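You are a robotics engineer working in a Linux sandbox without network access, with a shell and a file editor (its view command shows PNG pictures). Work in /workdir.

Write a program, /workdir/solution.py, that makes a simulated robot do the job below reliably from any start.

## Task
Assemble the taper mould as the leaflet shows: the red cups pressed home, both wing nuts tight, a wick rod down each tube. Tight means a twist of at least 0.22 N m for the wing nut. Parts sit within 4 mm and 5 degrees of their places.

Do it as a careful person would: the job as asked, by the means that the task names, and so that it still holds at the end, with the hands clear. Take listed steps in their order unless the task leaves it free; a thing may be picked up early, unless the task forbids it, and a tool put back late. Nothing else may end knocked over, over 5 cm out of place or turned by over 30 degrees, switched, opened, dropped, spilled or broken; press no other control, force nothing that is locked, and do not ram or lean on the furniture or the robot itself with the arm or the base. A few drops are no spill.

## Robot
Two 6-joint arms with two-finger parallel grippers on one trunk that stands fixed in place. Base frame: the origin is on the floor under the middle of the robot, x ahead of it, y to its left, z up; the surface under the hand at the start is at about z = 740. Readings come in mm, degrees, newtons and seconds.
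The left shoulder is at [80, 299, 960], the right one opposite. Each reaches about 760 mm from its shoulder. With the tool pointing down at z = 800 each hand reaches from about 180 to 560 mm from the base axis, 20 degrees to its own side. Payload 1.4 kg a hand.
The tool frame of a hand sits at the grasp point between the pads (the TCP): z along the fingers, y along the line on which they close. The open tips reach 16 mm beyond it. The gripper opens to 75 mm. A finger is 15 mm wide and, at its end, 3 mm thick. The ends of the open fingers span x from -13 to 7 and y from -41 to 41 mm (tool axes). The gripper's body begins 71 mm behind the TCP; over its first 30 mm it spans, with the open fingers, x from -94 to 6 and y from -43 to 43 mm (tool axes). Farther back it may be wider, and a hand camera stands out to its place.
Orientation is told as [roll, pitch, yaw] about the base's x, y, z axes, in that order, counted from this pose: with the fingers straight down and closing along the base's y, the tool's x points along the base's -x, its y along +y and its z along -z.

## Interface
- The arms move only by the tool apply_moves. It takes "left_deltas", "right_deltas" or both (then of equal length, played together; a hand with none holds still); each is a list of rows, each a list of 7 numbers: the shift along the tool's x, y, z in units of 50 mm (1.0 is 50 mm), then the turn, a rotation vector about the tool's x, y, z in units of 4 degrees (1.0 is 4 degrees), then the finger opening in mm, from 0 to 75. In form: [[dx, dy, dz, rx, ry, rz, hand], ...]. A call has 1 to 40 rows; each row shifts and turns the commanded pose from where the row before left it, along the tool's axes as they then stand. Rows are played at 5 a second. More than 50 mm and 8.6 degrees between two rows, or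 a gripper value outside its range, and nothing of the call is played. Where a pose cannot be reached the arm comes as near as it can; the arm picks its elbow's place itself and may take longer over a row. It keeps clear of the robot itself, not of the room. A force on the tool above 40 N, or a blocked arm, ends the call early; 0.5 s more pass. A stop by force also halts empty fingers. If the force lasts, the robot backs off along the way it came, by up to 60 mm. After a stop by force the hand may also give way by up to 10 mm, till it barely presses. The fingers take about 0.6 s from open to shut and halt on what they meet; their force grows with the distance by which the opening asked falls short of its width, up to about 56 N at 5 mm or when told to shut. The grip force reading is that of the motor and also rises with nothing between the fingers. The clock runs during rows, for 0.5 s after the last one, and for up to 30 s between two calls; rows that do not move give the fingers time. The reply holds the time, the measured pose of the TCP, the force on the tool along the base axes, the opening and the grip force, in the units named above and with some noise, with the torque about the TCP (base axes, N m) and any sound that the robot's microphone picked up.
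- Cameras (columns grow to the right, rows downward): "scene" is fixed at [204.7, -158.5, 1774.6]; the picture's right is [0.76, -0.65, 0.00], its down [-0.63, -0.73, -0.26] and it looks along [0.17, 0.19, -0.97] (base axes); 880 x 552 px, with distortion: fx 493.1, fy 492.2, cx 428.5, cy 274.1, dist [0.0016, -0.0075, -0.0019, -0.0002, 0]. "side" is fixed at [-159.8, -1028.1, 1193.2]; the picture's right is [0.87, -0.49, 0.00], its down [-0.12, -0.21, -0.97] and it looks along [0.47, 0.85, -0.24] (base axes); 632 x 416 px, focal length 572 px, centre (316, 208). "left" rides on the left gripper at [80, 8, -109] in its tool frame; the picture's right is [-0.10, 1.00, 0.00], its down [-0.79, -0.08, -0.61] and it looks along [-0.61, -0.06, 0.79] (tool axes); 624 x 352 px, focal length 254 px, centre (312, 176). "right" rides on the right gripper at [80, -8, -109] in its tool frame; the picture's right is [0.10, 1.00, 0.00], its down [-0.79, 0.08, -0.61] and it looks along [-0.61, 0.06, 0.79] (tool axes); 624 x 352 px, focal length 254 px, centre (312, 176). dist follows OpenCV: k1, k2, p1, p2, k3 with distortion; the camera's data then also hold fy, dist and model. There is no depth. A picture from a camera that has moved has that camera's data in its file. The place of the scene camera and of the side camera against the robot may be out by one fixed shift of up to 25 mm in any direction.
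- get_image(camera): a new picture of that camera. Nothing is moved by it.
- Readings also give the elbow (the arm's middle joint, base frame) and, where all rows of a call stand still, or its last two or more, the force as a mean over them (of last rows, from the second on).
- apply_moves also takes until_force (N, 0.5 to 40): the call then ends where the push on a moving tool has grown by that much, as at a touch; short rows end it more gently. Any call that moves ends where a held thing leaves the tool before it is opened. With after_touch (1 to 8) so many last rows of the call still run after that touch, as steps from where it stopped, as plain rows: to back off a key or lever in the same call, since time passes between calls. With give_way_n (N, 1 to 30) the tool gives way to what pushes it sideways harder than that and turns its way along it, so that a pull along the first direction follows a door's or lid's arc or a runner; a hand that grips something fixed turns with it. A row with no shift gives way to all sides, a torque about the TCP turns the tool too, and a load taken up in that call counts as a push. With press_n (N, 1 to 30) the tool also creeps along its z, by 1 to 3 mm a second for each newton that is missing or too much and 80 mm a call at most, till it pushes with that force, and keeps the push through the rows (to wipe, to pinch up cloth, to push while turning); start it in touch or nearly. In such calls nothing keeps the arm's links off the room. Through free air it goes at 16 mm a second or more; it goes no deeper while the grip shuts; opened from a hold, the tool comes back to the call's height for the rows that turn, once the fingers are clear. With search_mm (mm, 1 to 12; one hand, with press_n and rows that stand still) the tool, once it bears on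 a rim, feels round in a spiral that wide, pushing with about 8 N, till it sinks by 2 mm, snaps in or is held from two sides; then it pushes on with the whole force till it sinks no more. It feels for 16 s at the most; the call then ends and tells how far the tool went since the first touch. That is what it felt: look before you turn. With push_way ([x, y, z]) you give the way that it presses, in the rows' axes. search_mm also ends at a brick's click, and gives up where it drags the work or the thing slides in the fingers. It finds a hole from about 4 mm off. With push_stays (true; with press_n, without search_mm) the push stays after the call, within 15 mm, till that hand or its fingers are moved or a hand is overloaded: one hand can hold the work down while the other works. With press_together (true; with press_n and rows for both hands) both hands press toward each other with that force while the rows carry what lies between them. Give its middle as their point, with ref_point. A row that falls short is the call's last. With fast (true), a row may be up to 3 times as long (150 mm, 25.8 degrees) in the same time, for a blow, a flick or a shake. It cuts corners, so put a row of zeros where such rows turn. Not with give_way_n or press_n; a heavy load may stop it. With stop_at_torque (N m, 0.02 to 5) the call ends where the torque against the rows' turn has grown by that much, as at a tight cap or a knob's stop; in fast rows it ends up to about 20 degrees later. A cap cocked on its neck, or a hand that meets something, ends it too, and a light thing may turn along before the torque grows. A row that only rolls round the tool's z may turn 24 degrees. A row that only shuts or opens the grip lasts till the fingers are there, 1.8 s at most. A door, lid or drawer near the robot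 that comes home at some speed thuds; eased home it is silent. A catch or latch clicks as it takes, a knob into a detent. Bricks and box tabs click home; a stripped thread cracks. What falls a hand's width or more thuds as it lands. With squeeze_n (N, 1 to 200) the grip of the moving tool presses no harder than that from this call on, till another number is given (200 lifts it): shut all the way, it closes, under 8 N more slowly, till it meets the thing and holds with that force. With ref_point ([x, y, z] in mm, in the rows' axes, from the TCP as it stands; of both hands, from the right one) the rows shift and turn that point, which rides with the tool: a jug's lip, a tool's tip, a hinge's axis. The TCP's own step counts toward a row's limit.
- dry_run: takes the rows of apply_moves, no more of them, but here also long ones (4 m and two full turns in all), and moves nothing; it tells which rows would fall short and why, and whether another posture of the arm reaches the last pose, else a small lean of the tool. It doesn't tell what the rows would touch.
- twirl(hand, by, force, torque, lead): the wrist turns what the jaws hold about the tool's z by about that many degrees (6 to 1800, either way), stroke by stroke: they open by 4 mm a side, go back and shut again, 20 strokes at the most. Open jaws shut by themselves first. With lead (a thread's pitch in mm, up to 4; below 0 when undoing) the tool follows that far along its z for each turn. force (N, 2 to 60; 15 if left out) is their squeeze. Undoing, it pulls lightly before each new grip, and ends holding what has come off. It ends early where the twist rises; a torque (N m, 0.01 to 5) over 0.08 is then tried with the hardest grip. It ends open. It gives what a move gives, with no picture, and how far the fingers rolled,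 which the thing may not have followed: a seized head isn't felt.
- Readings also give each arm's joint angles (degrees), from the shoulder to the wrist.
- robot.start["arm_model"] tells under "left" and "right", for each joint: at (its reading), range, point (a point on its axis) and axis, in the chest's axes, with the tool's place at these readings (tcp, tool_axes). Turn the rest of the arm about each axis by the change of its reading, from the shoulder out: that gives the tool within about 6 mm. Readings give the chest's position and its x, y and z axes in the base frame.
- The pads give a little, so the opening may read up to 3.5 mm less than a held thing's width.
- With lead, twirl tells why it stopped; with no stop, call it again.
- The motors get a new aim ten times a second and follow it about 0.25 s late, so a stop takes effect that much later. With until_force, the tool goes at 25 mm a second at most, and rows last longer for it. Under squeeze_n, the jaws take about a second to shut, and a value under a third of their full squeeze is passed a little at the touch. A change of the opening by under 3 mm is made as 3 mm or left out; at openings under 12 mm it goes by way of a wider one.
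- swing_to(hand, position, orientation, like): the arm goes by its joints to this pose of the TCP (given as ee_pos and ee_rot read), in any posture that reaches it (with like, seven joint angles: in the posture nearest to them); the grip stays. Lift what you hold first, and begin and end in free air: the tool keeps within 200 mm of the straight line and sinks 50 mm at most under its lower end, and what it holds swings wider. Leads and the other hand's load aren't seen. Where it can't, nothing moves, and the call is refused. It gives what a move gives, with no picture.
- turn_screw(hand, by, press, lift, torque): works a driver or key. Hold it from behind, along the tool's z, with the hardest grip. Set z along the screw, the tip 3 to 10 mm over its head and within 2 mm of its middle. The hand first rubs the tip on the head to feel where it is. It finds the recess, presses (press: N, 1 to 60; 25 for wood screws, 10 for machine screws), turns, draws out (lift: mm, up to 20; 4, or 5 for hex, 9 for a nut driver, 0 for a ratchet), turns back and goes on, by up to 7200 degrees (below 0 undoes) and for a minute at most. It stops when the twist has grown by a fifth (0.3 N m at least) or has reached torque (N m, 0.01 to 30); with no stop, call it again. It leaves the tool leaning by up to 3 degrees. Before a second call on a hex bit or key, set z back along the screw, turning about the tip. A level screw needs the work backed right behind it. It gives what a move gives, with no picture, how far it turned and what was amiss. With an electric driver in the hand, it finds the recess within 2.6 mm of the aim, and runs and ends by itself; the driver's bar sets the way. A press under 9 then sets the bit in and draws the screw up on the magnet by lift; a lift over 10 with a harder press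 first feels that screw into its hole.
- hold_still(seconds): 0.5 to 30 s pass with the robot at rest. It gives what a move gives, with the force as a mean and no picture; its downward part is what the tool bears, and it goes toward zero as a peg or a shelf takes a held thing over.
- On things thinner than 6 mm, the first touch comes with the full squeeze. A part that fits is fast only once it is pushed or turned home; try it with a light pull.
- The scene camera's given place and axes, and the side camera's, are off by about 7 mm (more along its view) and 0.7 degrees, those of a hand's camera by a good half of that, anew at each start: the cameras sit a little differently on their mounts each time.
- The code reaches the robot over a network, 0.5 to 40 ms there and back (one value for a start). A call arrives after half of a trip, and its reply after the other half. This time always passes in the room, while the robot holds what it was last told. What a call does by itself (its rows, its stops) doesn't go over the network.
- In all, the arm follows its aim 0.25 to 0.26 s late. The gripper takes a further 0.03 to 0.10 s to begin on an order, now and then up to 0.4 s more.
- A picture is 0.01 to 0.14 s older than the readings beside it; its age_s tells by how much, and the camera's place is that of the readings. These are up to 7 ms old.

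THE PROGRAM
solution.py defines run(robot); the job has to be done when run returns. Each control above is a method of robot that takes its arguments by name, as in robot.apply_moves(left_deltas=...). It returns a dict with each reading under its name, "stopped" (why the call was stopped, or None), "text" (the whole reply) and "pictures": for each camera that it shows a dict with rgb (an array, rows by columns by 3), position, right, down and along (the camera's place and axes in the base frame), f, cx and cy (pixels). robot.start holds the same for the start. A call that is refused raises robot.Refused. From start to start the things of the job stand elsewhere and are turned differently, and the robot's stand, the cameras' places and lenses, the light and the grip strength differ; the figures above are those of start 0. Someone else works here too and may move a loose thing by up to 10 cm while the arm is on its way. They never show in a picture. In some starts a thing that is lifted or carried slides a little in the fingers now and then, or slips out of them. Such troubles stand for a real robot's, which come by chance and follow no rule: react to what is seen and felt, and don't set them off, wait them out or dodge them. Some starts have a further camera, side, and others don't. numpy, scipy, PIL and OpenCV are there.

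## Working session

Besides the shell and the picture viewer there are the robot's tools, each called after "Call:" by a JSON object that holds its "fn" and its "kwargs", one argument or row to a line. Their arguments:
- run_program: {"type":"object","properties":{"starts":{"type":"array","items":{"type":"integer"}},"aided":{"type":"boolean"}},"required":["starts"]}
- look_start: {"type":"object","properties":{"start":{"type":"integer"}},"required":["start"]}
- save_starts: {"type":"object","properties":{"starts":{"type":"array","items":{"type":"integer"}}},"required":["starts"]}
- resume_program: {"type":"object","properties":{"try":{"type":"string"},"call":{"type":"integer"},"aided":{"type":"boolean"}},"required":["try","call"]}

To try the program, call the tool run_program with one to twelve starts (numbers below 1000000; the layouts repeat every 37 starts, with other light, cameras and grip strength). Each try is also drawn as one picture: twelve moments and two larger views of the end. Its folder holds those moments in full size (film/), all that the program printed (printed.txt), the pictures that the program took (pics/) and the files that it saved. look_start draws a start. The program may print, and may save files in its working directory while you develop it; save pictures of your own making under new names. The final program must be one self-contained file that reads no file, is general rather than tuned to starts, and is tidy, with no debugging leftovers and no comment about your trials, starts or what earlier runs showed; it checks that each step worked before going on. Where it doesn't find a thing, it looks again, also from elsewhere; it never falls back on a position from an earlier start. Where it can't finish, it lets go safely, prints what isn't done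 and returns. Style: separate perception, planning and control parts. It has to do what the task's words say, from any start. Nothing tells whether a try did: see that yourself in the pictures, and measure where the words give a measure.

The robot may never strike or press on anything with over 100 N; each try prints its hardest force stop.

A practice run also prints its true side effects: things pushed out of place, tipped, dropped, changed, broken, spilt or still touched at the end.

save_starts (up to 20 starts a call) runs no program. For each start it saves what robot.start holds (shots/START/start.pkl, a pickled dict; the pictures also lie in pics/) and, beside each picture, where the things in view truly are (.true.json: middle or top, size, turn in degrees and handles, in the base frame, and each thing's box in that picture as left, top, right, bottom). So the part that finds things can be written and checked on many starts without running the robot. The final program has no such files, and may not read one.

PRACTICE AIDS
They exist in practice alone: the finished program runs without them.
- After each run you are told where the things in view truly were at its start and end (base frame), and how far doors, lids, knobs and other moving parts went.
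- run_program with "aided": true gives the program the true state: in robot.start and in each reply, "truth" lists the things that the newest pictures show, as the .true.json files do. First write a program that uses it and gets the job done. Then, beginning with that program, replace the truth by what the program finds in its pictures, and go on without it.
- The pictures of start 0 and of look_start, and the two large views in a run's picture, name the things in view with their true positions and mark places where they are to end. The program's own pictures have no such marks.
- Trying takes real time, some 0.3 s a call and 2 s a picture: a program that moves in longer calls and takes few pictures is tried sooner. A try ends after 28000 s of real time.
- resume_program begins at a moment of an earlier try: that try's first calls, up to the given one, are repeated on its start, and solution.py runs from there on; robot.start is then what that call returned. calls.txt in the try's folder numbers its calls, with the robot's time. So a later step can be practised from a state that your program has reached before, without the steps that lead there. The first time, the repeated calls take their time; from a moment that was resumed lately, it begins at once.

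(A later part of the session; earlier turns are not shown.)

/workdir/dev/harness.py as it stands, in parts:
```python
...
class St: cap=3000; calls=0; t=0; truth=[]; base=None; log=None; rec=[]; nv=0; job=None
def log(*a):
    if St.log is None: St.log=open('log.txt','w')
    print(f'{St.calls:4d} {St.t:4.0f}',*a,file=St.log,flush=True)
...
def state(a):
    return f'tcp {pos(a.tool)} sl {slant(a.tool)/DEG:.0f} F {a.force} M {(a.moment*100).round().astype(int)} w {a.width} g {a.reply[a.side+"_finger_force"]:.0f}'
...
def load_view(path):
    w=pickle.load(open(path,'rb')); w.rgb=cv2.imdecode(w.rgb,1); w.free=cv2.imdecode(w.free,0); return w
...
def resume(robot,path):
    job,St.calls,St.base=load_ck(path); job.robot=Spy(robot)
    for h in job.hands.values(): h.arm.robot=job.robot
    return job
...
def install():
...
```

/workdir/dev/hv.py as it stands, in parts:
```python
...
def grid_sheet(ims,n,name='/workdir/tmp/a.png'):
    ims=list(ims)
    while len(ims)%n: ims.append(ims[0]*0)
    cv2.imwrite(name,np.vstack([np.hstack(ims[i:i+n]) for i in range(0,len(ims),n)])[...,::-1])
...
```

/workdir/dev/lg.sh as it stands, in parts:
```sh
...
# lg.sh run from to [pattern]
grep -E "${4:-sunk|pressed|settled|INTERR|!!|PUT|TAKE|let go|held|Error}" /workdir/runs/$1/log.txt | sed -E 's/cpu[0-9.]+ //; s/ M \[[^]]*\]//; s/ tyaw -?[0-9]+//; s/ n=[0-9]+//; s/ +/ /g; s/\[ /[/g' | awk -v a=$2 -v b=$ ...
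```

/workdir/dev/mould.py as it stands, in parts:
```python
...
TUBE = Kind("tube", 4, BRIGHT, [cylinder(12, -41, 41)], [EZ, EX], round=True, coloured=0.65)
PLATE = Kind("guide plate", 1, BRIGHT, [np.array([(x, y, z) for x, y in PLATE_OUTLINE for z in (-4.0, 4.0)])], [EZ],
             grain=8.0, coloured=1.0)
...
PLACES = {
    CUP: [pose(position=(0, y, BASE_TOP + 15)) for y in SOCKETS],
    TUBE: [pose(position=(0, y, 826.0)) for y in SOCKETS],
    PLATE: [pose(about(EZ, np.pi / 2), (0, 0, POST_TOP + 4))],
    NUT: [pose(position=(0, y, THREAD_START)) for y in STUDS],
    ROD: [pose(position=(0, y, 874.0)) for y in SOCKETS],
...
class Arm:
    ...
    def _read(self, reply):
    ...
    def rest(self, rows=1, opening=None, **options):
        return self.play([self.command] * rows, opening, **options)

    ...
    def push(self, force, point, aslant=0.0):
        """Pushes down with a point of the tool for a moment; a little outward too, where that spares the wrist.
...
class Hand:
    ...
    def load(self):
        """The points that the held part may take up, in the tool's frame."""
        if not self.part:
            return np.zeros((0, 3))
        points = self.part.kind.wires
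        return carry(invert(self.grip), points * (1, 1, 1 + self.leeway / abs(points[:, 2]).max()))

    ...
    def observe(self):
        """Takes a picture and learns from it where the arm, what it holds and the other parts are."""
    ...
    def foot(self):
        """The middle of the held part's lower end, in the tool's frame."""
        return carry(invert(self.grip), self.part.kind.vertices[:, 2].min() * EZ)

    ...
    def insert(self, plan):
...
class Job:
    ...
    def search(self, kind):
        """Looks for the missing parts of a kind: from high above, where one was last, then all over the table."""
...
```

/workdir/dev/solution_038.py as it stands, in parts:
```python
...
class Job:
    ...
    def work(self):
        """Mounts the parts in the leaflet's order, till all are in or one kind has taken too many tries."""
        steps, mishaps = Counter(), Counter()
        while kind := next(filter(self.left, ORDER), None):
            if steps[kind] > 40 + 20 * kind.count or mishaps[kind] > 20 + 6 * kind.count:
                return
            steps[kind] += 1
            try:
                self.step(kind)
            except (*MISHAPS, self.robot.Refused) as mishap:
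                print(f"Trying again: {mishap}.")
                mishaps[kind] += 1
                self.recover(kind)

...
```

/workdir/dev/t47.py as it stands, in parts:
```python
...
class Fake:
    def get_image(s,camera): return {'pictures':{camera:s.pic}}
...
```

```bash
cd /workdir; cp dev/solution_038.py solution.py; cd runs; for d in 039_*; do echo "== $d"; grep -E 'TAKE|DROP|refit|PUT|RIDD|INTERR|SEARCH|LOSE|left the' $d/log.txt | grep -A200 -m1 "TAKE .* plate" | grep -B200 -m1 -E "TAKE .* nut|NOT DONE" | sed -E 's/cpu[0-9.]+//; s/ +/ /g; s/\[ /[/g; s/Trying again: //; s/ slant.*//' | grep -vE "on purpose|LOSE|SEARCH" | cut -c1-125 | head -24; done
```

```text
== 039_start154
 308 608 TAKE right plate [126.9 0.1 770.7] tilt 0 err [-0.1 0.1 -0.3] ttilt 0 tyaw -90 cost 17.0
 319 627 DROP plate [122.9 -1.2 773. ] tilt 1 err [0.9 -0.2 1. ] ttilt 2 tyaw -89
 331 649 TAKE right plate [125.5 -0.9 770.7] tilt 0 err [2.5 0.1 -0.3] ttilt 0 tyaw -89 cost 16.7
 342 672 PUT Nonew cost 13.6 [-120. 45. 764.4]
 343 676 DROP plate [101.3 1.1 825. ] tilt 3 err [2.3 0.1 1. ] ttilt 4 tyaw -85
 364 724 refit plate [99.6 -0. 770.9] tilt 0 err [-0.4 -0. -0.1] ttilt 0 tyaw -84 yaw 96 share 0.72 
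 364 724 TAKE right plate [99.5 0. 770.9] tilt 0 err [-0.5 0. -0.1] ttilt 0 tyaw -84 cost 5.1
 374 752 PUT 0 cost 1.6 [0. 0. 849.]
 375 754 DROP plate [73.5 -0.8 850.1] tilt 2 err [0.5 0.2 1.1] ttilt 3 tyaw -86
 396 804 refit plate [71.9 -0.9 764.6] tilt 20 err [-0.1 0.1 -0.4] ttilt 22 tyaw -86 yaw 94 share 0.88 
 396 804 TAKE right plate [71.9 -0.9 764.7] tilt 20 err [-0.1 0.1 -0.3] ttilt 22 tyaw -86 cost 18.5
 407 838 PUT Nonew cost 12.8 [-120. 45. 762.2]
 414 857 TAKE right plate [-120. 46.4 757. ] tilt 0 err [1. 0.4 0. ] ttilt 0 tyaw 91 cost 3.4
 425 874 PUT 0 cost 1.2 [0. 0. 849.]
 447 929 TAKE right nut [-30.7 -275.3 759.7] tilt 115 err [0.3 0.7 -0.3] ttilt 119 tyaw -13 cost 24.1
== 039_start155
 329 661 TAKE left plate [127.1 -0.3 770.8] tilt 0 err [0.1 -0.3 -0.2] ttilt 0 tyaw -90 cost 18.4
 340 686 PUT Nonew cost 12.3 [-120. -0. 760.3]
 341 689 DROP plate [102.2 0.9 824.6] tilt 5 err [-5.8 -5.1 7.6] ttilt 16 tyaw -87
 364 746 refit plate [108. 12.3 770.4] tilt 0 err [0. 0.3 -0.6] ttilt 0 tyaw -87 yaw -87 share 0.68 
 364 746 TAKE left plate [108. 12.2 770.5] tilt 0 err [0. 0.2 -0.5] ttilt 0 tyaw -87 cost 12.7
 375 774 DROP plate [109.3 14.9 771.2] tilt 0 err [1.3 2.9 0.2] ttilt 0 tyaw -88
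 397 842 refit plate [109.5 13.3 770.4] tilt 0 err [-0.5 1.3 -0.6] ttilt 0 tyaw -88 yaw 92 share 0.76 
 397 842 TAKE left plate [109.5 12.9 770.5] tilt 0 err [-0.5 0.9 -0.5] ttilt 0 tyaw -88 cost 16.4
 408 873 PUT Nonew cost 13.2 [-120. -0. 762.1]
 409 876 DROP plate [98.2 16.5 798.3] tilt 4 err [0.2 0.5 -1.7] ttilt 4 tyaw -90
 432 937 refit plate [93.9 20.4 766.2] tilt 18 err [-0.1 0.4 -1.8] ttilt 24 tyaw -90 yaw 90 share 0.87 
 432 937 TAKE left plate [93.7 19.6 766.6] tilt 18 err [-0.3 -0.4 -1.4] ttilt 24 tyaw -90 cost 5.8
 443 968 PUT 0 cost 1.7 [0. 0. 849.]
 461 1000 TAKE left nut [-29.8 -251.6 759.8] tilt 122 err [0.2 -0.6 -0.2] ttilt 119 tyaw -153 cost 16.5
== 039_start159
 281 558 TAKE right plate [126.8 -0.6 770.7] tilt 0 err [-0.2 -0.6 -0.3] ttilt 0 tyaw -90 cost 2.1
 290 572 PUT 0 cost 1.7 [0. 0. 849.]
 291 574 DROP plate [107.3 -2. 804.6] tilt 3 err [0.3 1. 0.6] ttilt 3 tyaw -90
 317 666 refit plate [104.6 -3.7 770.4] tilt 1 err [-0.4 0.3 -0.6] ttilt 0 tyaw -90 yaw 90 share 0.69 
 317 666 TAKE right plate [104.5 -3.8 770.5] tilt 0 err [-0.5 0.2 -0.5] ttilt 0 tyaw -90 cost 1.4
 329 692 PUT 0 cost 0.7 [0. 0. 849.]
 330 694 DROP plate [60.6 0.9 857.3] tilt 2 err [-0.4 -0.1 -0.7] ttilt 2 tyaw -90
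 354 768 refit plate [58.9 -0.6 763.9] tilt 20 err [-0.1 -0.6 -0.1] ttilt 20 tyaw -90 yaw -90 share 0.74 
 354 768 TAKE right plate [58.7 0.2 763.6] tilt 19 err [-0.3 0.2 -0.4] ttilt 20 tyaw -90 cost 19.9
 365 798 PUT Nonew cost 11.2 [-120. 60. 757.7]
 366 801 DROP plate [53.6 -6.5 809.6] tilt 19 err [0.6 -0.5 0.6] ttilt 11 tyaw -91
 392 890 refit plate [58.9 -8.2 763.5] tilt 19 err [-0.1 -0.2 -0.5] ttilt 20 tyaw -90 yaw 90 share 0.74 
 392 890 TAKE right plate [58.9 -8.2 763.5] tilt 19 err [-0.1 -0.2 -0.5] ttilt 20 tyaw -90 cost 19.4
 401 915 PUT Nonew cost 11.6 [-120. 60. 761.2]
 407 930 TAKE right plate [-119.1 62.4 757. ] tilt 0 err [0.9 -1.6 0. ] ttilt 0 tyaw -92 cost 3.0
 418 948 PUT 0 cost 0.9 [0. 0. 849.]
 439 1021 INTERR the guide plate doesn't go in.
 441 1024 PUT Nonew cost 11.2 [-120. 105. 758.1]
 444 1032 INTERR something is in the hand's way.
 446 1035 PUT Nonew cost 11.2 [-120. 105. 758.1]
 449 1042 INTERR something is in the hand's way.
 451 1046 PUT Nonew cost 11.2 [-120. 105. 758.1]
 454 1052 INTERR something is in the hand's way.
 456 1056 PUT Nonew cost 11.2 [-120. 105. 758.1]
== 039_start160
 320 657 TAKE right plate [126.7 -0.4 770.8] tilt 0 err [-0.3 -0.4 -0.2] ttilt 0 tyaw -90 cost 17.0
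 330 678 DROP plate [127. -0.5 771.1] tilt 0 err [-0. -0.5 0.1] ttilt 1 tyaw -90
 346 725 TAKE right plate [129.7 0.3 770.6] tilt 0 err [-0.3 0.3 -0.4] ttilt 0 tyaw -88 cost 17.7
 357 749 PUT Nonew cost 11.8 [-120. 45. 760.3]
 358 752 DROP plate [98.5 6.3 855.5] tilt 4 err [-1.5 1.3 0.5] ttilt 4 tyaw -82
 378 793 refit plate [99.5 6.1 769.9] tilt 0 err [0.5 -0.9 -1.1] ttilt 0 tyaw -82 yaw 98 share 0.74 
 378 793 TAKE right plate [99. 6. 770.7] tilt 0 err [0. -1. -0.3] ttilt 0 tyaw -82 cost 5.3
 391 818 PUT 0 cost 1.4 [0. 0. 849.]
 392 820 DROP plate [82.9 1.1 835.5] tilt 3 err [-1.1 0.1 1.5] ttilt 3 tyaw -82
 412 870 refit plate [84. 0.6 764.4] tilt 3 err [0. -0.4 -0.6] ttilt 3 tyaw -82 yaw -82 share 0.75 
 412 870 TAKE right plate [84. 0.9 764.5] tilt 3 err [-0. -0.1 -0.5] ttilt 3 tyaw -82 cost 17.9
 423 897 PUT Nonew cost 14.0 [-120. 120. 765.1]
 429 911 TAKE right plate [-120.1 120.7 757. ] tilt 0 err [1.9 2.7 0. ] ttilt 0 tyaw -90 cost 3.3
 440 927 PUT 0 cost 1.2 [0. 0. 849.]
 458 958 TAKE right nut [-93.5 -378.6 761.1] tilt 89 err [-5.5 1.4 4.1] ttilt 154 tyaw -41 cost 12.7
== 039_start163
== 039_start168
== 039_start169
 330 638 TAKE left plate [126.8 0.5 770.6] tilt 0 err [-0.2 0.5 -0.4] ttilt 0 tyaw -90 cost 2.3
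 341 657 PUT 0 cost 1.2 [0. 0. 849.]
 342 659 !! stopped in row 4 (left hand): the held thing left the tool; the commanded pose is now the measured one
 342 659 DROP plate [84.1 -7.3 847. ] tilt 1
 364 727 refit plate [99.6 -1.7 770.8] tilt 0 err [-0.4 -1.7 -0.2] ttilt 0 tyaw -90 yaw -90 share 0.75 
 364 727 TAKE left plate [99.6 -0.7 770.7] tilt 0 err [-0.4 -0.7 -0.3] ttilt 0 tyaw -90 cost 1.4
 375 754 PUT 0 cost 0.7 [0. 0. 849.]
 376 755 DROP plate [91.7 3. 796.1] tilt 1 err [-0.3 -1. 0.1] ttilt 2 tyaw -90
 401 835 refit plate [87.9 3.3 767.2] tilt 27 err [-0.1 -0.7 -0.8] ttilt 28 tyaw -91 yaw -91 share 0.74 
 402 853 TAKE left plate [87.9 3.7 766.9] tilt 26 err [-0.1 -0.3 -1.1] ttilt 28 tyaw -91 cost 16.6
 413 874 PUT Nonew cost 11.4 [-120. -75. 760.8]
 414 878 DROP plate [76.2 6.7 836.5] tilt 24 err [0.2 0.7 -0.5] ttilt 26 tyaw -88
 440 961 refit plate [73.4 6.1 764.5] tilt 21 err [0.4 0.1 -0.5] ttilt 22 tyaw -87 yaw 93 share 0.79 
 440 961 TAKE left plate [73.4 6.1 764.5] tilt 21 err [0.4 0.1 -0.5] ttilt 22 tyaw -87 cost 16.4
 449 984 PUT Nonew cost 11.4 [-120. -75. 760.8]
 455 1000 TAKE left plate [-120.2 -76.5 757. ] tilt 0 err [-1.2 1.5 0. ] ttilt 0 tyaw -89 cost 3.0
 465 1015 PUT 0 cost 1.0 [0. 0. 849.]
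 481 1042 TAKE left nut [-103.6 -247.8 759.3] tilt 120 err [0.4 -0.8 -0.7] ttilt 119 tyaw 176 cost 17.1
== 039_start183
 286 562 TAKE right plate [125.9 -0.3 771.2] tilt 0 err [-1.1 -0.3 0.2] ttilt 0 tyaw -90 cost 5.6
 295 578 PUT 0 cost 1.6 [0. 0. 849.]
 296 580 DROP plate [94.8 2.2 821.9] tilt 3 err [-0.2 1.2 0.9] ttilt 3 tyaw -90
 320 649 refit plate [90.7 0.5 767.7] tilt 33 err [0.7 -0.5 -1.3] ttilt 34 tyaw -90 yaw 90 share 0.75 
 320 649 TAKE right plate [90.7 0.5 767.7] tilt 33 err [0.7 -0.5 -1.3] ttilt 34 tyaw -90 cost 17.6
 330 680 PUT Nonew cost 12.0 [-120. 60. 761.3]
 331 683 DROP plate [81.1 -3.9 783.6] tilt 31 err [1.1 1.1 -0.4] ttilt 30 tyaw -90
 354 752 refit plate [80.7 -5.1 764.2] tilt 22 err [0.7 0.9 -0.8] ttilt 21 tyaw -91 yaw 89 share 0.70 
 354 752 TAKE right plate [80.4 -5.2 764.7] tilt 21 err [0.4 0.8 -0.3] ttilt 21 tyaw -91 cost 17.9
 363 776 PUT Nonew cost 12.8 [-120. 60. 761.6]
 364 779 DROP plate [69.9 -11.6 800. ] tilt 18 err [0.9 -0.6 -0. ] ttilt 18 tyaw -89
 390 861 refit plate [70.1 -12. 756. ] tilt 0 err [0.1 -0. -1. ] ttilt 0 tyaw -90 yaw -90 share 0.83 
 390 861 TAKE right plate [70.1 -12.1 756.3] tilt 0 err [0.1 -0.1 -0.7] ttilt 0 tyaw -90 cost 35.6
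 401 891 PUT Nonew cost 11.4 [-120. 60. 757.]
 408 912 TAKE right plate [-120.3 61.9 757. ] tilt 0 err [-2.3 0.9 0. ] ttilt 0 tyaw 92 cost 3.4
 420 930 PUT 0 cost 0.4 [0. 0. 849.]
 438 961 TAKE right nut [-100.7 -370.3 760.3] tilt 109 err [0.3 0.7 0.3] ttilt 120 tyaw -8 cost 12.9
```

```bash
cd /workdir/runs; F='s/cpu[0-9.]+//; s/ +/ /g; s/\[ /[/g; s/Trying again: //; s/; the comm.*//'; for d in 039_start163 039_start168; do echo "== $d"; grep -E 'TAKE|DROP|refit|PUT|RIDD|INTERR|SEARCH|LOSE|left the|heard' $d/log.txt | awk '/TAKE .* plate/{f=1} f' | sed -E "$F" | grep -vE "on purpose" | cut -c1-135 | head -48; done
```

```text
== 039_start163
 311 663 TAKE right plate [126.7 0.4 770.4] tilt 0 err [-0.3 0.4 -0.6] ttilt 0 tyaw -90 cost 17.2 slant 16 open 61
 322 687 PUT Nonew cost 13.4 [-105. -30. 764.2] slant 8
 323 689 DROP plate [111.4 -4.9 798.2] tilt 4 err [0.4 1.1 0.2] ttilt 4 tyaw -88
 326 695 LOSE plate [100.9 7.1 855.6] tilt 4
 338 728 SEARCH guide plate
 348 767 refit plate [111. -7.5 770.6] tilt 0 err [0. -0.5 -0.4] ttilt 0 tyaw -88 yaw -88 share 0.78 
 348 767 TAKE right plate [111. -7.1 770.6] tilt 0 err [-0. -0.1 -0.4] ttilt 0 tyaw -88 cost 5.8 slant 20 open 61
 359 795 PUT 0 cost 1.7 [0. 0. 849.] slant 21
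 359 795 DROP plate [107.5 -11.5 788.4] tilt 2 err [0.5 -1.5 -0.6] ttilt 2 tyaw -88
 362 801 LOSE plate [95.6 -9.6 818.2] tilt 2
 376 847 SEARCH guide plate
 385 877 refit plate [106.8 -9.7 770.2] tilt 0 err [-0.2 0.3 -0.8] ttilt 0 tyaw -88 yaw 92 share 0.78 
 385 877 TAKE right plate [106.8 -9.8 770.4] tilt 0 err [-0.2 0.2 -0.6] ttilt 0 tyaw -88 cost 5.7 slant 20 open 61
 395 904 PUT 0 cost 1.6 [0. 0. 849.] slant 21
 396 906 DROP plate [8.6 -0.7 905.7] tilt 2 err [0.6 0.3 -0.3] ttilt 2 tyaw -90
 399 912 LOSE plate [-0.7 -1.1 886.5] tilt 1
 406 935 LOSE tube [0. -78. 826.] tilt 0 err [5. 0. -1.] ttilt 8 tyaw 0
 406 935 INTERR the tube isn't in its place.
 415 963 LOSE tube [0. -26. 826.] tilt 0 err [5. 0. -1.] ttilt 172 tyaw 45
 415 963 INTERR the tube isn't in its place.
 417 966 SEARCH guide plate
 422 980 LOSE tube [77.8 -61.5 765. ] tilt 90
 425 992 !! heard: pop
 426 992 refit plate [68.4 1.4 756. ] tilt 2 err [0.4 -0.6 -1. ] ttilt 180 tyaw -89 yaw 91 share 0.80 
 426 992 TAKE right tube [-14.2 -64.2 818. ] tilt 0 err [-14.2 13.8 -8. ] ttilt 0 tyaw -1 cost 1.4 slant 0 open 40
 428 1004 LOSE tube [-19. -94. 818.] tilt 0 err [-19. -16. -8.] ttilt 0 tyaw -1
 431 1009 INTERR something is in the hand's way.
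 433 1012 INTERR no way to press the cup.
 435 1016 INTERR no way to press the cup.
 437 1020 INTERR no way to press the cup.
 439 1024 INTERR no way to press the cup.
 441 1028 INTERR no way to press the cup.
 443 1032 INTERR no way to press the cup.
 445 1037 INTERR no way to press the cup.
 447 1040 INTERR no way to press the cup.
 449 1044 INTERR no way to press the cup.
 451 1048 INTERR no way to press the cup.
 453 1051 INTERR no way to press the cup.
 455 1055 INTERR no way to press the cup.
 457 1059 INTERR no way to press the cup.
 459 1062 INTERR no way to press the cup.
 461 1066 INTERR no way to press the cup.
 463 1070 INTERR no way to press the cup.
 465 1073 INTERR no way to press the cup.
 467 1077 INTERR no way to press the cup.
 469 1081 INTERR no way to press the cup.
 471 1085 INTERR no way to press the cup.
 473 1088 INTERR no way to press the cup.
== 039_start168
 323 664 TAKE right plate [126.7 0.2 770.7] tilt 0 err [-0.3 0.2 -0.3] ttilt 0 tyaw -90 cost 19.1 slant 16 open 30
 334 685 PUT Nonew cost 12.7 [-120. 0. 760.4] slant 8
 335 689 DROP plate [81.6 0.5 860.9] tilt 4 err [-0.4 1.5 -0.1] ttilt 4 tyaw -82
 338 694 LOSE plate [64.3 7.3 907.2] tilt 3
 350 738 SEARCH guide plate
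 361 779 refit plate [82.6 -0.6 764.2] tilt 4 err [-0.4 0.4 -0.8] ttilt 3 tyaw -83 yaw -83 share 0.77 
 361 779 TAKE right plate [82.7 -0.6 764.3] tilt 4 err [-0.3 0.4 -0.7] ttilt 3 tyaw -83 cost 18.2 slant 19 open 61
 372 808 PUT 0 cost 12.3 [0. 0. 849.] slant 21
 373 811 DROP plate [68.5 -3.9 830. ] tilt 4 err [0.5 1.1 -0. ] ttilt 5 tyaw -84
 376 816 LOSE plate [53.1 -1.5 884.2] tilt 3
 386 836 SEARCH guide plate
 395 863 refit plate [66.4 -5.2 770.2] tilt 1 err [-0.6 -0.2 -0.8] ttilt 0 tyaw -85 yaw 95 share 0.79 
 396 879 TAKE right plate [66.4 -5.2 770.5] tilt 0 err [-0.6 -0.2 -0.5] ttilt 0 tyaw -85 cost 19.7 slant 16 open 30
 407 899 PUT Nonew cost 12.7 [-120. 0. 760.3] slant 9
 408 902 DROP plate [57.6 -7.6 829.6] tilt 3 err [-0.4 -0.6 1.6] ttilt 4 tyaw -87
 411 907 LOSE plate [61.9 -6.6 884. ] tilt 2
 420 927 SEARCH guide plate
 431 966 refit plate [64.7 -4. 756.2] tilt 3 err [-0.3 1. -0.8] ttilt 0 tyaw -89 yaw 91 share 0.81 
 433 976 INTERR no way to take a guide plate.
 450 1039 INTERR no way to take a guide plate.
 463 1079 LOSE plate [65.2 -4.3 756.7] tilt 0 err [0.2 0.7 -0.3] ttilt 0 tyaw -89
 463 1079 INTERR no way to take a guide plate.
 474 1108 SEARCH guide plate
 484 1145 refit plate [65. -4.3 756.5] tilt 1 err [-0. 0.7 -0.5] ttilt 0 tyaw -89 yaw -89 share 0.78 
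 486 1159 INTERR no way to take a guide plate.
 500 1202 INTERR no way to take a guide plate.
 516 1264 LOSE plate [65.2 -4.7 756.4] tilt 0 err [0.2 0.3 -0.6] ttilt 0 tyaw -89
 516 1264 INTERR no way to take a guide plate.
 527 1296 SEARCH guide plate
 538 1334 refit plate [65. -4.2 756.4] tilt 1 err [-0. 0.8 -0.6] ttilt 0 tyaw -89 yaw -89 share 0.81 
 541 1354 INTERR no way to take a guide plate.
 557 1409 INTERR no way to take a guide plate.
 571 1451 LOSE plate [65.3 -5. 756.5] tilt 0 err [0.3 0. -0.5] ttilt 0 tyaw -89
 571 1451 INTERR no way to take a guide plate.
 583 1484 SEARCH guide plate
 592 1510 refit plate [65. -3.3 756.7] tilt 1 err [0. 1.7 -0.3] ttilt 0 tyaw -89 yaw 91 share 0.74 
 597 1532 INTERR no way to take a guide plate.
 610 1568 INTERR no way to take a guide plate.
 624 1611 LOSE plate [65.2 -3.9 756.9] tilt 0 err [0.2 1.1 -0.1] ttilt 0 tyaw -89
 624 1611 INTERR no way to take a guide plate.
 635 1649 SEARCH guide plate
 646 1687 refit plate [65.1 -3.8 756.5] tilt 0 err [0.1 1.2 -0.5] ttilt 0 tyaw -89 yaw -89 share 0.80 
 649 1706 INTERR no way to take a guide plate.
 665 1761 INTERR no way to take a guide plate.
 679 1803 LOSE plate [65.2 -4.4 756.6] tilt 0 err [0.2 0.6 -0.4] ttilt 0 tyaw -89
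 679 1803 INTERR no way to take a guide plate.
 690 1822 SEARCH guide plate
 700 1862 refit plate [65.1 -4.2 756.6] tilt 1 err [0.1 0.8 -0.4] ttilt 0 tyaw -89 yaw -89 share 0.76 
```

```bash
cd /workdir/runs; F='s/cpu[0-9.]+//; s/ +/ /g; s/\[ /[/g; s/Trying again: //; s/; the comm.*//;s/ M \[[^]]*\]//; s/ n=[0-9]+//'; awk '$1>=418 && $1<=462' 039_start159/log.txt | grep -v checkpoint | sed -E "$F" | cut -c1-190; grep -E 'TAKE|DROP|refit|PUT|RIDD|INTERR|SEARCH|LOSE|left the|TURN' 039_start159/log.txt | awk '$1>456' | sed -E "$F" | cut -c1-120 | head -50
```

```text
 418 948 PUT 0 cost 0.9 [0. 0. 849.] slant 1
 420 951 look116 r 62/68 s1 m[0.2 -0. -0.3] hf 81/147 s1 d[-0.2 0. -0.4 0.7 0.1 0. ] held plate [-0.6 1.9 881.5] tilt 0 err [0.4 -1.1 -0.5] ttilt 0 tyaw -90
 424 960 settled [-0.6 0.3 -2. ] tcp [-0.6 2.7 890. ] sl 1 F [-0.5 -0.7 -1.3] w 43.9 g 41
 425 960 look117 r 60/63 s3 m[0.4 0. -0.1] hf 81/146 s0 d[-0.2 0. -0.3 0.6 -0. 0. ] held plate [-0.4 0.4 878. ] tilt 0 err [-0.4 -1.6 -1. ] ttilt 0 tyaw -90
 428 966 settled [0.5 -0.1 -0. ] tcp [0.5 2.1 892. ] sl 1 F [0.7 0.4 -0.9] w 43.9 g 41
 429 966 look118 r 60/62 s1 m[-0.2 -0. -0.2] hf 81/147 s0 d[-0.2 0. -0.3 0.6 -0. 0. ] held plate [0.4 -0.2 879.9] tilt 0 err [0.4 -2.2 -1.1] ttilt 0 tyaw -90
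 430 970 sunk [0.1 -1.1 1.2] tcp [0.1 1.3 877.2] sl 1 F [-0.3 -0.2 -0.7] w 43.9 g 41
 431 974 sunk [0.6 -2. 12.2] tcp [0.4 0.3 870.2] sl 1 F [-2.1 -0.6 1. ] w 43.9 g 42
 432 983 stirred 2.0 10.0 tcp [0.9 -0.6 870.5] sl 1 F [-0.6 0.6 0.3] w 43.9 g 41
 433 986 sunk [-0.2 -0.6 11.9] tcp [-0.4 1.7 869.9] sl 1 F [-1.3 -1.3 1.9] w 43.9 g 42
 434 994 stirred 3.0 9.4 tcp [0.3 0.8 869.8] sl 1 F [-1.1 -1.6 -0.2] w 43.9 g 41
 435 998 sunk [1.5 -2.2 11.9] tcp [1.4 0.1 869.9] sl 1 F [-1.3 0.4 2.3] w 43.9 g 42
 436 1006 stirred 4.5 9.2 tcp [0.6 -0.1 869.9] sl 1 F [-0.8 -1.1 -1.4] w 43.9 g 41
 437 1009 sunk [0.6 -1.6 11.7] tcp [0.4 0.6 869.7] sl 1 F [-0.3 -0.6 0.9] w 43.9 g 41
 438 1017 stirred 6.0 9.6 tcp [0.2 -0.3 870.1] sl 1 F [-1. -1.2 -0.9] w 43.9 g 42
 439 1021 sunk [1. -1.8 11.9] tcp [1. 0.4 869.9] sl 1 F [0.1 0.7 2.8] w 43.9 g 41
 439 1021 INTERR the guide plate doesn't go in.
 441 1024 PUT Nonew cost 11.2 [-120. 105. 758.1] slant 1
 443 1029 look119 r 82/84 s4 m[0.4 -0.3 0.2] hf 69/150 s3 d[0.6 -0.1 0.6 -0.1 2.7 -1. ] held plate [-114.9 99.8 801.4] tilt 2 err [0.1 -0.2 -1.6] ttilt 13 tyaw -91
 444 1032 INTERR something is in the hand's way.
 446 1035 PUT Nonew cost 11.2 [-120. 105. 758.1] slant 1
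 448 1039 look120 r 79/79 s1 m[0.1 -0.2 -0.1] hf 37/150 s3 d[0.3 0.2 0.4 -0. 3.4 -0.4] held plate [-117.6 106.7 796.8] tilt 0 err [0.4 -1.3 -1.2] ttilt 16 tyaw -90
 449 1042 INTERR something is in the hand's way.
 451 1046 PUT Nonew cost 11.2 [-120. 105. 758.1] slant 1
 453 1049 look121 r 78/79 s1 m[0.3 -0. 0.2] hf 45/150 s5 d[0.6 -0.1 0. -0.3 3. -1.5] held plate [-119.7 107.6 796.4] tilt 1 err [0.3 -1.4 -1.6] ttilt 16 tyaw -90
 454 1052 INTERR something is in the hand's way.
 456 1056 PUT Nonew cost 11.2 [-120. 105. 758.1] slant 1
 458 1060 look122 r 83/83 s1 m[-0.2 0.1 0.1] hf 45/150 s5 d[0.6 -0.1 -0.1 -0.3 2.8 -1.5] held plate [-121.1 106.6 796.1] tilt 1 err [0.9 -1.4 -1.9] ttilt 16 tyaw -90
 459 1063 INTERR something is in the hand's way.
 461 1066 RIDDANCE cost 1.8 [-120. 105. 760.] slant 0
 459 1063 INTERR something is in the hand's way.
 461 1066 RIDDANCE cost 1.8 [-120. 105. 760.] slant 0
 477 1114 LOSE plate [-120.6 109.7 757. ] tilt 0
 479 1118 LOSE tube [0. -78. 826.] tilt 0
 479 1118 INTERR the tube isn't in its place.
 481 1121 SEARCH guide plate
 487 1138 LOSE plate [-147.2 226.7 757.1] tilt 0
 492 1155 refit plate [-132.3 232.3 759.9] tilt 10 yaw -131 share 0.39 
 493 1168 TAKE right tube [-220.3 57.7 751.9] tilt 90 err [-7.3 4.7 -2.1] ttilt 86 tyaw -158 cost 7.9 slant 45 open 40
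 497 1180 LOSE tube [-214.6 54.6 752.1] tilt 90 err [-1.6 1.6 -1.9] ttilt 86 tyaw -158
 497 1180 INTERR the part isn't where it was.
 499 1184 SEARCH tube
 501 1192 TAKE right tube [-211.8 51.1 752.7] tilt 90 err [1.2 -1.9 -1.3] ttilt 86 tyaw -158 cost 7.9 slant 45 open 40
 505 1206 LOSE tube [-213.7 53.6 752.3] tilt 89 err [-0.7 0.6 -1.7] ttilt 86 tyaw -158
 505 1206 INTERR the part isn't where it was.
 507 1210 SEARCH tube
 510 1218 TAKE right tube [-214.6 54.6 751.9] tilt 90 err [-1.6 1.6 -2.1] ttilt 86 tyaw -158 cost 8.0 slant 45 open 40
 514 1234 LOSE tube [-214.5 54.6 752.2] tilt 90 err [-1.5 1.6 -1.8] ttilt 86 tyaw -158
 514 1234 INTERR the part isn't where it was.
 516 1237 SEARCH tube
 518 1245 TAKE right tube [-214.3 54.3 752.8] tilt 91 err [-1.3 1.3 -1.2] ttilt 86 tyaw -158 cost 8.6 slant 46 open 40
 522 1261 LOSE tube [-214.1 54.3 753.7] tilt 92 err [-1.1 1.3 -0.3] ttilt 86 tyaw -158
 522 1261 INTERR the part isn't where it was.
 524 1264 SEARCH tube
 526 1272 TAKE right tube [-211.7 50.7 752.3] tilt 90 err [1.3 -2.3 -1.7] ttilt 86 tyaw -158 cost 8.0 slant 45 open 40
 530 1286 LOSE tube [-213.8 53.9 752.5] tilt 89 err [-0.8 0.9 -1.5] ttilt 86 tyaw -158
 530 1286 INTERR the part isn't where it was.
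 532 1290 SEARCH tube
 534 1298 TAKE right tube [-213.5 53.7 752.6] tilt 89 err [-0.5 0.7 -1.4] ttilt 86 tyaw -158 cost 8.9 slant 46 open 40
 546 1329 PUT 0 cost 4.0 [0. -78. 826.] slant 46
 548 1336 LOSE nut [-120.1 -376.1 769.7] tilt 69 err [-2.1 2.9 12.7] ttilt 154 tyaw -76
 569 1382 TAKE left plate [-132.6 232.8 760.9] tilt 11 cost 3.6 slant 11 open 60
 580 1405 PUT 0 cost 0.8 [0. 0. 849.] slant 15
 583 1415 INTERR something is in the hand's way.
 585 1418 PUT Nonew cost 19.4 [-120. 15. 764.2] slant 15
 588 1426 INTERR something is in the hand's way.
 590 1430 PUT Nonew cost 19.4 [-120. 15. 764.2] slant 15
 609 1484 TAKE right plate [-118.9 10.3 757. ] tilt 0 cost 3.0 slant 8 open 60
 619 1502 PUT 0 cost 0.8 [0. 0. 849.] slant 8
 640 1573 INTERR the guide plate doesn't go in.
 642 1577 PUT Nonew cost 11.3 [-120. 105. 758.3] slant 8
 652 1604 LOSE plate [-120.2 105.1 757. ] tilt 0
 661 1643 SEARCH guide plate
 670 1669 refit plate [-119.4 1.8 755.4] tilt 2 err [0.6 -0.2 -1.6] ttilt 180 tyaw -90 yaw 90 share 0.70 
 670 1669 TAKE right plate [-119.3 1.7 755.1] tilt 3 err [0.7 -0.3 -1.9] ttilt 180 tyaw -90 cost 48.7 slant 3 open 60
 681 1696 PUT 0 cost 11.4 [0. 0. 849.] slant 0
 699 1728 TAKE right nut [10.3 -188.5 759.9] tilt 117 err [-0.7 0.5 -0.1] ttilt 119 tyaw 57 cost 23.7 slant 0 open 54
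 711 1756 PUT Nonew cost 23.9 [-120. 12.4 763.4] slant 0
 718 1779 TAKE left nut [-119.4 15.1 759.9] tilt 119 err [0.6 -0.9 -0.1] ttilt 119 tyaw 180 cost 15.7 slant 48 open 54
 720 1785 INTERR the part lies otherwise than it seemed.
```

```bash
cd /workdir/runs; grep -c "guide plate doesn't go in" 0[23]*/log.txt 03[68]*/printed.txt 2>/dev/null | grep -v ":0"; ls -d 02[5-9]* 03* | wc -l; F='s/cpu[0-9.]+//; s/ +/ /g; s/\[ /[/g; s/Trying again: //; s/; the comm.*//;s/ M \[[^]]*\]//; s/ n=[0-9]+//'; awk '($1>=619 && $1<=645) || ($1>=681 && $1<=698)' 039_start159/log.txt | grep -v checkpoint | sed -E "$F" | cut -c1-190; cat ../dev/hv.py | head -30
```

```text
028_start134/log.txt:2
028_start139/log.txt:3
039_start159/log.txt:2
110
 619 1502 PUT 0 cost 0.8 [0. 0. 849.] slant 8
 621 1505 look163 r 66/70 s1 m[0.2 -0. -0.2] hf 40/155 s0 d[0.3 0.1 0.3 0.1 0.3 -0.2] held plate [-0.9 3.4 883.9] tilt 1
 625 1515 settled [-1.1 0.4 -2.6] tcp [-1. -0.8 889.7] sl 8 F [-0.3 -1. -1.4] w 43.9 g 41
 626 1515 look164 r 71/74 s0 m[0.1 0.1 0.1] hf 44/156 s0 d[0.3 0.2 0. 0. -0. -0.2] held plate [-1. 0.4 877.4] tilt 0
 630 1524 settled [-0.5 -1.2 -1.6] tcp [-0.4 -2.4 890.8] sl 8 F [0.1 -0.4 -1. ] w 43.9 g 42
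 631 1524 look165 r 71/75 s3 m[-0.5 0. -0.1] hf 48/156 s0 d[0.4 0.1 0.2 -0. 0.1 -0.2] held plate [-0.6 -1.3 878.4] tilt 0
 632 1529 sunk [1. 1.8 6.7] tcp [0.9 0.4 883.1] sl 9 F [-0.2 0.1 1.7] w 43.9 g 41
 633 1537 stirred 2.0 22.9 tcp [-0.4 -1.5 883.4] sl 8 F [0.3 0.8 -0.2] w 43.9 g 42
 634 1540 sunk [1.3 1.2 6.7] tcp [1.2 -0.1 883. ] sl 9 F [-0.1 -0.2 -0.2] w 43.9 g 42
 635 1548 stirred 3.0 22.2 tcp [-1. -1.9 883. ] sl 8 F [-1. 0.2 -1.9] w 43.9 g 41
 636 1551 sunk [0.9 1.4 6.3] tcp [0.8 0.1 882.7] sl 9 F [-1.6 -2. 1.4] w 43.9 g 42
 637 1560 stirred 4.5 22.0 tcp [-0.1 -2.6 883. ] sl 8 F [-0.3 -0.4 -1.6] w 43.9 g 41
 638 1562 sunk [1.3 1.1 6.7] tcp [1.3 -0.3 883. ] sl 9 F [1.5 1. 1.6] w 43.9 g 42
 639 1571 stirred 6.0 22.7 tcp [-1. -1.5 883. ] sl 8 F [-1.3 -0.5 -1.2] w 43.9 g 41
 640 1573 sunk [0.2 1.9 6.6] tcp [0.2 0.6 882.9] sl 9 F [0.5 0.7 2.3] w 43.9 g 42
 640 1573 INTERR the guide plate doesn't go in.
 642 1577 PUT Nonew cost 11.3 [-120. 105. 758.3] slant 8
 644 1581 look166 r 65/70 s1 m[-0.2 0.2 -0.1] hf 60/155 s2 d[0.8 -0. 1.2 0.2 1.7 0.1] held plate [-118.7 105.2 790.1] tilt 1
 645 1584 settled [1.1 3.8 4.9] tcp [-118.9 107.6 785.6] sl 9 F [0.4 0.3 -1.6] w 43.9 g 42
 681 1696 PUT 0 cost 11.4 [0. 0. 849.] slant 0
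 683 1699 look177 r 65/71 s0 m[0.2 0. 0.2] hf 69/139 s1 d[-0.6 0. -1. -0.5 -0.1 0.1] held plate [-0.6 0.9 880.6] tilt 1 err [0.4 -0.1 -3.4] ttilt 178 tyaw -90
 687 1708 settled [-0.9 -1. -1.6] tcp [-0.6 -91.4 892.2] sl 1 F [0.3 -0.4 -0.8] w 43.7 g 42
 688 1708 look178 r 68/77 s0 m[-0. -0. -0.1] hf 73/140 s1 d[-0.6 0. -0.9 -0.5 -0.1 0.1] held plate [-0.9 -0.9 878.4] tilt 0 err [0.1 -0.9 -2.6] ttilt 178 tyaw -90
 692 1717 settled [-0.3 -0.7 0.3] tcp [-0.1 -91.2 893.5] sl 0 F [-1.4 -0.5 -0.7] w 43.7 g 42
 693 1717 look179 r 63/71 s0 m[-0.1 0. -0. ] hf 69/140 s1 d[-0.6 -0. -0.8 -0.5 -0. 0.1] held plate [-0.3 -0.7 880.3] tilt 0 err [0.7 -0.7 -2.7] ttilt 178 tyaw -90
 694 1721 sunk [0.2 -0.1 2.9] tcp [0.2 -90.6 880. ] sl 0 F [0.1 0.2 -2.2] w 43.7 g 42
 695 1725 sunk [-0.8 1. 4.6] tcp [-0.3 -89.6 863.7] sl 0 F [-2. -2.3 -1.6] w 43.7 g 42
 696 1725 look180 r 71/79 s3 m[0.4 0. -0. ] hf 70/139 s1 d[-0.6 -0. -1.1 -0.4 -0.1 0.1] held plate [-0.7 1. 850.7] tilt 0 err [-0.7 1. -2.3] ttilt 179 tyaw -90
 697 1726 let go plate [-0.7 1. 850.7] tilt 0 err [-0.7 1. 1.7] ttilt 180 tyaw -90 tcp [2.1 -88.4 863.8] sl 1 F [1.1 0. -0.3] w 53.5 g 0
"""show held views: hv.py run n n n"""
from harness import *
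def heldview(w,fit=True,scale=2):
    im=cv2.resize(w.rgb,None,fx=scale,fy=scale,interpolation=cv2.INTER_CUBIC)
    if w.hold:
        kind,grip=w.hold; c=copy.copy(w); c.camera=w.seat
        e=part_edges(c,kind,invert(grip)); e=e[~c.behind(e[:,0],bounds(finger_pieces(w.width)+HAND_BODY))]
        for a in ((c.project(e[:,0])+.5)*scale).astype(int): cv2.circle(im,tuple(a.tolist()),1,(0,255,255),-1)
    return im
def grid_sheet(ims,n,name='/workdir/tmp/a.png'):
    ims=list(ims)
    while len(ims)%n: ims.append(ims[0]*0)
    cv2.imwrite(name,np.vstack([np.hstack(ims[i:i+n]) for i in range(0,len(ims),n)])[...,::-1])
if __name__=='__main__':
    ims=[]
    for a in sys.argv[1:]:
        if not a.isdigit(): run=a; continue
        w=load_view(f'/workdir/runs/{run}/views/{int(a):03d}.pkl'); im=heldview(w)[160:560,424:824].copy(); cv2.putText(im,a,(2,14),0,.5,(255,255,0)); ims.append(im)
    grid_sheet(ims,min(4,len(ims)))
```

```bash
cd /workdir/runs; python3 - <<'EOF'
import glob,re
for run in sorted(glob.glob('03[579]_start*')):
    L=open(run+'/log.txt').read().split('\n'); on=False; out=[]
    for l in L:
        if re.search(r'TAKE \w+ plate',l): on=True; out=[]
        if on and 'held plate' in l and 'err' in l: e=re.search(r'err \[(.*?)\]',l)[1]; out=[o for o in out if not o.startswith('e')]+['e['+' '.join(e.split())+']']
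        if on and 'sunk' in l: out.append(re.search(r'sunk \[(.*?)\]',l)[1].split()[2])
        if on and 'stirred' in l: out.append('S')
        if on and 'let go plate' in l and ' 84' in l[:60]+' ' or on and 'let go plate' in l and ' 85' in l[:60]: print(run[-3:],run[:3],' '.join(out[1:])); on=False
EOF
```

```text
148 035 8.6 S 1.8 4. e[0.2 2.7 -1.]
149 035 e[-0.3 0.8 -0.1] 2.6
149 035 2.5 3.6 e[0.3 0.1 -1.3]
150 035 8.3 S 0.6 2.7 e[0.2 -2.2 -1.3]
151 035 10.2 S 3.6 S 0.8 S -1. 12.3 S 8.3 S 4.8 S 2.9 e[-0.4 1.7 -1.1]
152 035 3.2 3.8 e[0.5 1.5 -1.2]
153 035 7.1 S 1.1 4. e[0.8 0.3 -0.1]
154 035 1.5 3.4 e[0.2 0.4 0.5]
155 035 -0.8 3.7 e[-0.2 0.4 -0.3]
156 035 -2.3 2.6 e[0.7 -0.4 -0.4]
157 035 5.3 S -2.7 2. e[0.8 0.5 -2.]
158 035 8.8 S -2.5 3.7 e[0.3 2.4 0.5]
159 035 2.8 2. e[0.8 0.5 -1.]
160 037 0.7 2.4 e[-0.3 0.8 -0.6]
161 037 3.9 S -2.7 4.2 e[0.1 2.2 -0.7]
162 037 3. 4.3 e[0.8 -0.7 -0.6]
163 037 8.6 S 2.8 4.2 e[0.1 0.6 -0.8]
164 037 8.8 S 4.1 S 3.5 12. S 5.6 S 3.3 e[0.5 2.1 -0.7]
165 037 0.8 6.7 S 4.3 e[0.6 0.2 -0.8]
166 037 1.4 2.8 e[0.2 -0.6 -1.1]
167 037 4.4 3. e[0. -2.5 -1.]
168 037 e[-0.7 0.9 1.] 3.4
168 037 1.5 2.3 e[-0.4 2.5 -1.7]
169 037 10.7 S 2.6 4.2 e[-0.1 2.9 0.2]
170 037 10.8 S 2.6 6.1 S 3.3 e[0.4 1.5 -0.7]
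171 037 3.7 5.7 e[1. -0.8 -1.2]
154 039 e[-1.3 0.2 -0.7] 3.
154 039 1.1 14.8 S 7.9 S 4.3 e[0.2 -1.2 -0.6]
155 039 2. 4.1 e[0.8 0.9 -1.8]
159 039 2.9 4.6 e[-0.7 1. -2.3]
160 039 -1. 2.2 e[0.5 -1.2 -0.8]
169 039 1.3 3. e[0.1 1.2 -0.]
183 039 1.3 2. e[0.3 -0.6 -0.9]
```

```bash
cd /workdir/dev; cat > r5.py <<'EOF'
import sys
sys.path.insert(0,'/workdir/dev')
from harness import *
install()
RUN='/workdir/runs/039_start159'
def truths(tag):
    log(tag,*[f'{t[0].name[:5]} {t[1]} t{t[3]};' for t in St.truth if t[0] in(PLATE,TUBE)])
def run(robot):
    job=resume(robot,RUN+'/ck/418.pkl'); St.calls=439; St.ck=False
    h=job.hands['right']; a=h.arm; a._read(robot.start)
    r=[x for x in pickle.load(open(RUN+'/rec.pkl','rb')) if x[0]==439][0]; a.command,a.bias=r[3],r[5]
    goal=PLACES[PLATE][0]
    def look(tag):
        h.observe(); job.robot.get_image(camera='scene'); truths(tag); log('   ',state(a))
    look('stuck')
    for f in (8,14):
        a.push(f,h.foot()); look(f'pushed {f}')
    a.rest(opening=54); a.rest(3); look('opened')
EOF
cp r5.py ../solution.py; ls ../runs/039_start159/ck | tr '\n' ' '; sed -n '437,441p' ../runs/039_start159/calls.txt
```

```text
101.pkl 117.pkl 130.pkl 136.pkl 145.pkl 160.pkl 169.pkl 191.pkl 20.pkl 202.pkl 224.pkl 235.pkl 252.pkl 255.pkl 265.pkl 278.pkl 281.pkl 290.pkl 295.pkl 298.pkl 301.pkl 304.pkl 307.pkl 329.pkl 334.pkl 336.pkl 338.pkl 341.pkl 344.pkl 35.pkl 365.pkl 370.pkl 374.pkl 377.pkl 380.pkl 383.pkl 401.pkl 407.pkl 418.pkl 441.pkl 446.pkl 45.pkl 451.pkl 456.pkl 461.pkl 467.pkl 471.pkl 474.pkl 477.pkl 481.pkl 499.pkl 507.pkl 516.pkl 524.pkl 532.pkl 546.pkl 568.pkl 580.pkl 585.pkl 59.pkl 590.pkl 596.pkl 599.pkl 6.pkl 601.pkl 605.pkl 609.pkl 619.pkl 642.pkl 648.pkl 652.pkl 655.pkl 658.pkl 661.pkl 681.pkl 699.pkl 70.pkl 711.pkl 717.pkl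 722.pkl 727.pkl 738.pkl 744.pkl 757.pkl 769.pkl 838.pkl 850.pkl 856.pkl 860.pkl 872.pkl 878.pkl 887.pkl 89.pkl 899.pkl 963.pkl 437 1009.0 s apply_moves
438 1017.4 s apply_moves
439 1020.7 s apply_moves
440 1022.3 s apply_moves
441 1024.0 s apply_moves
```

Call:
{"fn": "resume_program", "kwargs": {
  "try": "039_start159",
  "call": 439,
  "aided": true
}}

```text
start 159: the program ran to its end; ended at 1030 s after 12 calls; force stops 0; side effects: none; picture: runs/040_start159/film.png
truly, at the start (base frame, mm): mould tube middle [339.0, 403.0, 752.0], turned 5.0 degrees; wick rod middle [314.0, -340.0, 810.0], turned -90.0 degrees; mould tube middle [512.0, 340.0, 794.0], turned -84.0 degrees; wick rod middle [384.0, -341.0, 810.0], turned -90.0 degrees; mould tube middle [239.0, 410.0, 752.0], turned 2.0 degrees; wick rod middle [454.0, -340.0, 810.0], turned -90.0 degrees; mould tube middle [576.0, 256.0, 794.0], turned 147.0 degrees; wick rod middle [526.0, -340.0, 810.0], turned -90.0 degrees; guide plate middle [537.0, -20.0, 771.0], turned -90.0 degrees; tip cup middle [424.0, 289.0, 768.0], turned 147.0 degrees; tip cup middle [267.0, 116.0, 768.0], turned 45.0 degrees; tip cup middle [292.0, 214.0, 768.0], turned 93.0 degrees; tip cup middle [307.0, -15.0, 768.0], turned -31.0 degrees; wing nut middle [291.0, -399.0, 757.0], turned -75.0 degrees; wing nut middle [421.0, -209.0, 760.0], turned 57.0 degrees; mould base middle [410.0, -20.0, 812.0], turned -90.0 degrees
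truly, at the end (base frame, mm): mould tube middle [410.0, -99.0, 826.0], turned -166.0 degrees; wick rod middle [314.0, -339.0, 810.0], turned -90.0 degrees; mould tube middle [410.0, 58.0, 826.0], turned -113.0 degrees; wick rod middle [384.0, -341.0, 810.0], turned -90.0 degrees; mould tube middle [410.0, 6.0, 826.0], turned -132.0 degrees; wick rod middle [454.0, -340.0, 810.0], turned -90.0 degrees; mould tube middle [410.0, -46.0, 826.0], turned 102.0 degrees; wick rod middle [524.0, -340.0, 810.0], turned -90.0 degrees; guide plate middle [410.0, -20.0, 849.0], turned -90.0 degrees; tip cup middle [410.0, 6.0, 782.0], turned 121.0 degrees; tip cup middle [410.0, -46.0, 782.0], turned 17.0 degrees; tip cup middle [410.0, 58.0, 782.0], turned 97.0 degrees; tip cup middle [410.0, -98.0, 782.0], turned -58.0 degrees; wing nut middle [292.0, -399.0, 757.0], turned -76.0 degrees; wing nut middle [421.0, -209.0, 760.0], turned 57.0 degrees; mould base middle [410.0, -20.0, 812.0], turned -90.0 degrees
```

```bash
cd /workdir; cp dev/solution_038.py solution.py; sed -E 's/ +/ /g; s/\[ /[/g' runs/040_start159/log.txt | cut -c1-260; ls runs/040_start159/pics | head; cd dev; python3 - <<'EOF'
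from hv import *
ims=[cv2.resize(load_view(f'/workdir/runs/040_start159/views/{i:03d}.pkl').rgb,None,fx=1,fy=1) for i in (0,3)]
grid_sheet(ims,2)
EOF
```

```text
 440 1021 look0 r 73/76 s5 m[-0.4 -0.1 -0.4] cpu0.2 hf 79/150 s2 d[-0.2 0.1 -0.5 -0. 2.7 -0. ] held plate [0.8 -1.9 857.8] tilt 0 err [0.8 -1.9 -1.2] ttilt 4 tyaw -90 n=00024
 441 1021 stuck tube [0. -79. 826.] t0; tube [0. 78. 826.] t0; tube [0. 26. 826.] t0; tube [0. -26. 826.] t0; guide [0. 0. 859.] t4;
 441 1021 tcp [0.8 0.3 869.8] sl 1 F [0.7 1.1 2.5] M [1 -2 5] w 43.9 g 42
 442 1024 pushed 8 tcp [-0.6 1.9 869.7] sl 1 F [-0.5 0.2 0.6] M [-3 2 5] w 43.9 g 41
 443 1024 look1 r 73/77 s3 m[0.4 -0.1 -0.4] cpu0.2 hf 78/150 s2 d[-0.3 0.1 -0.5 -0.2 2.6 -0. ] held plate [-0.4 -0.3 857.6] tilt 0 err [-0.4 -0.3 -0.4] ttilt 4 tyaw -90 n=00024
 444 1024 pushed 8 tube [0. -79. 826.] t0; tube [0. 78. 826.] t0; tube [0. 26. 826.] t0; tube [0. -26. 826.] t0; guide [0. 0. 858.] t4;
 444 1024 tcp [-0.5 1.9 869.7] sl 1 F [-0.5 0.2 0.6] M [-3 2 5] w 43.9 g 41
 445 1026 pushed 14 tcp [0.1 0.6 869.2] sl 1 F [-1.8 -0.2 2.6] M [-1 -1 2] w 43.9 g 41
 446 1026 look2 r 72/77 s0 m[0. -0. -0.1] cpu0.2 hf 71/149 s2 d[-0.3 0.1 -0.6 -0.1 2.5 -0.1] held plate [0.2 -1.7 857.2] tilt 0 err [0.2 -1.7 -0.8] ttilt 4 tyaw -90 n=00024
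 447 1026 pushed 14 tube [0. -79. 826.] t0; tube [0. 78. 826.] t0; tube [0. 26. 826.] t0; tube [0. -26. 826.] t0; guide [0. 0. 858.] t4;
 447 1026 tcp [0.1 0.6 869.2] sl 1 F [-1.8 -0.2 2.6] M [-1 -1 2] w 43.9 g 41
 450 1029 look3 r 67/73 s3 m[-0.4 -0. -0.2] cpu0.8 hf 101/151 s15 d[-0. -0. -0. 0. 0. 0.] held plate [0.8 -2.9 849. ] tilt 1 err [0.8 -2.9 -0. ] ttilt 0 tyaw -90 n=00024
 451 1029 opened tube [0. -79. 826.] t0; tube [0. 78. 826.] t0; tube [0. 26. 826.] t0; tube [0. -26. 826.] t0; guide [0. 0. 849.] t0;
 451 1029 tcp [1.5 0.6 869. ] sl 1 F [-0.5 0.4 -0.1] M [0 -1 -2] w 53.8 g 0
494_right.json
494_right.png
495_scene.json
495_scene.png
497_right.json
497_right.png
498_scene.json
498_scene.png
500_right.json
500_right.png
```

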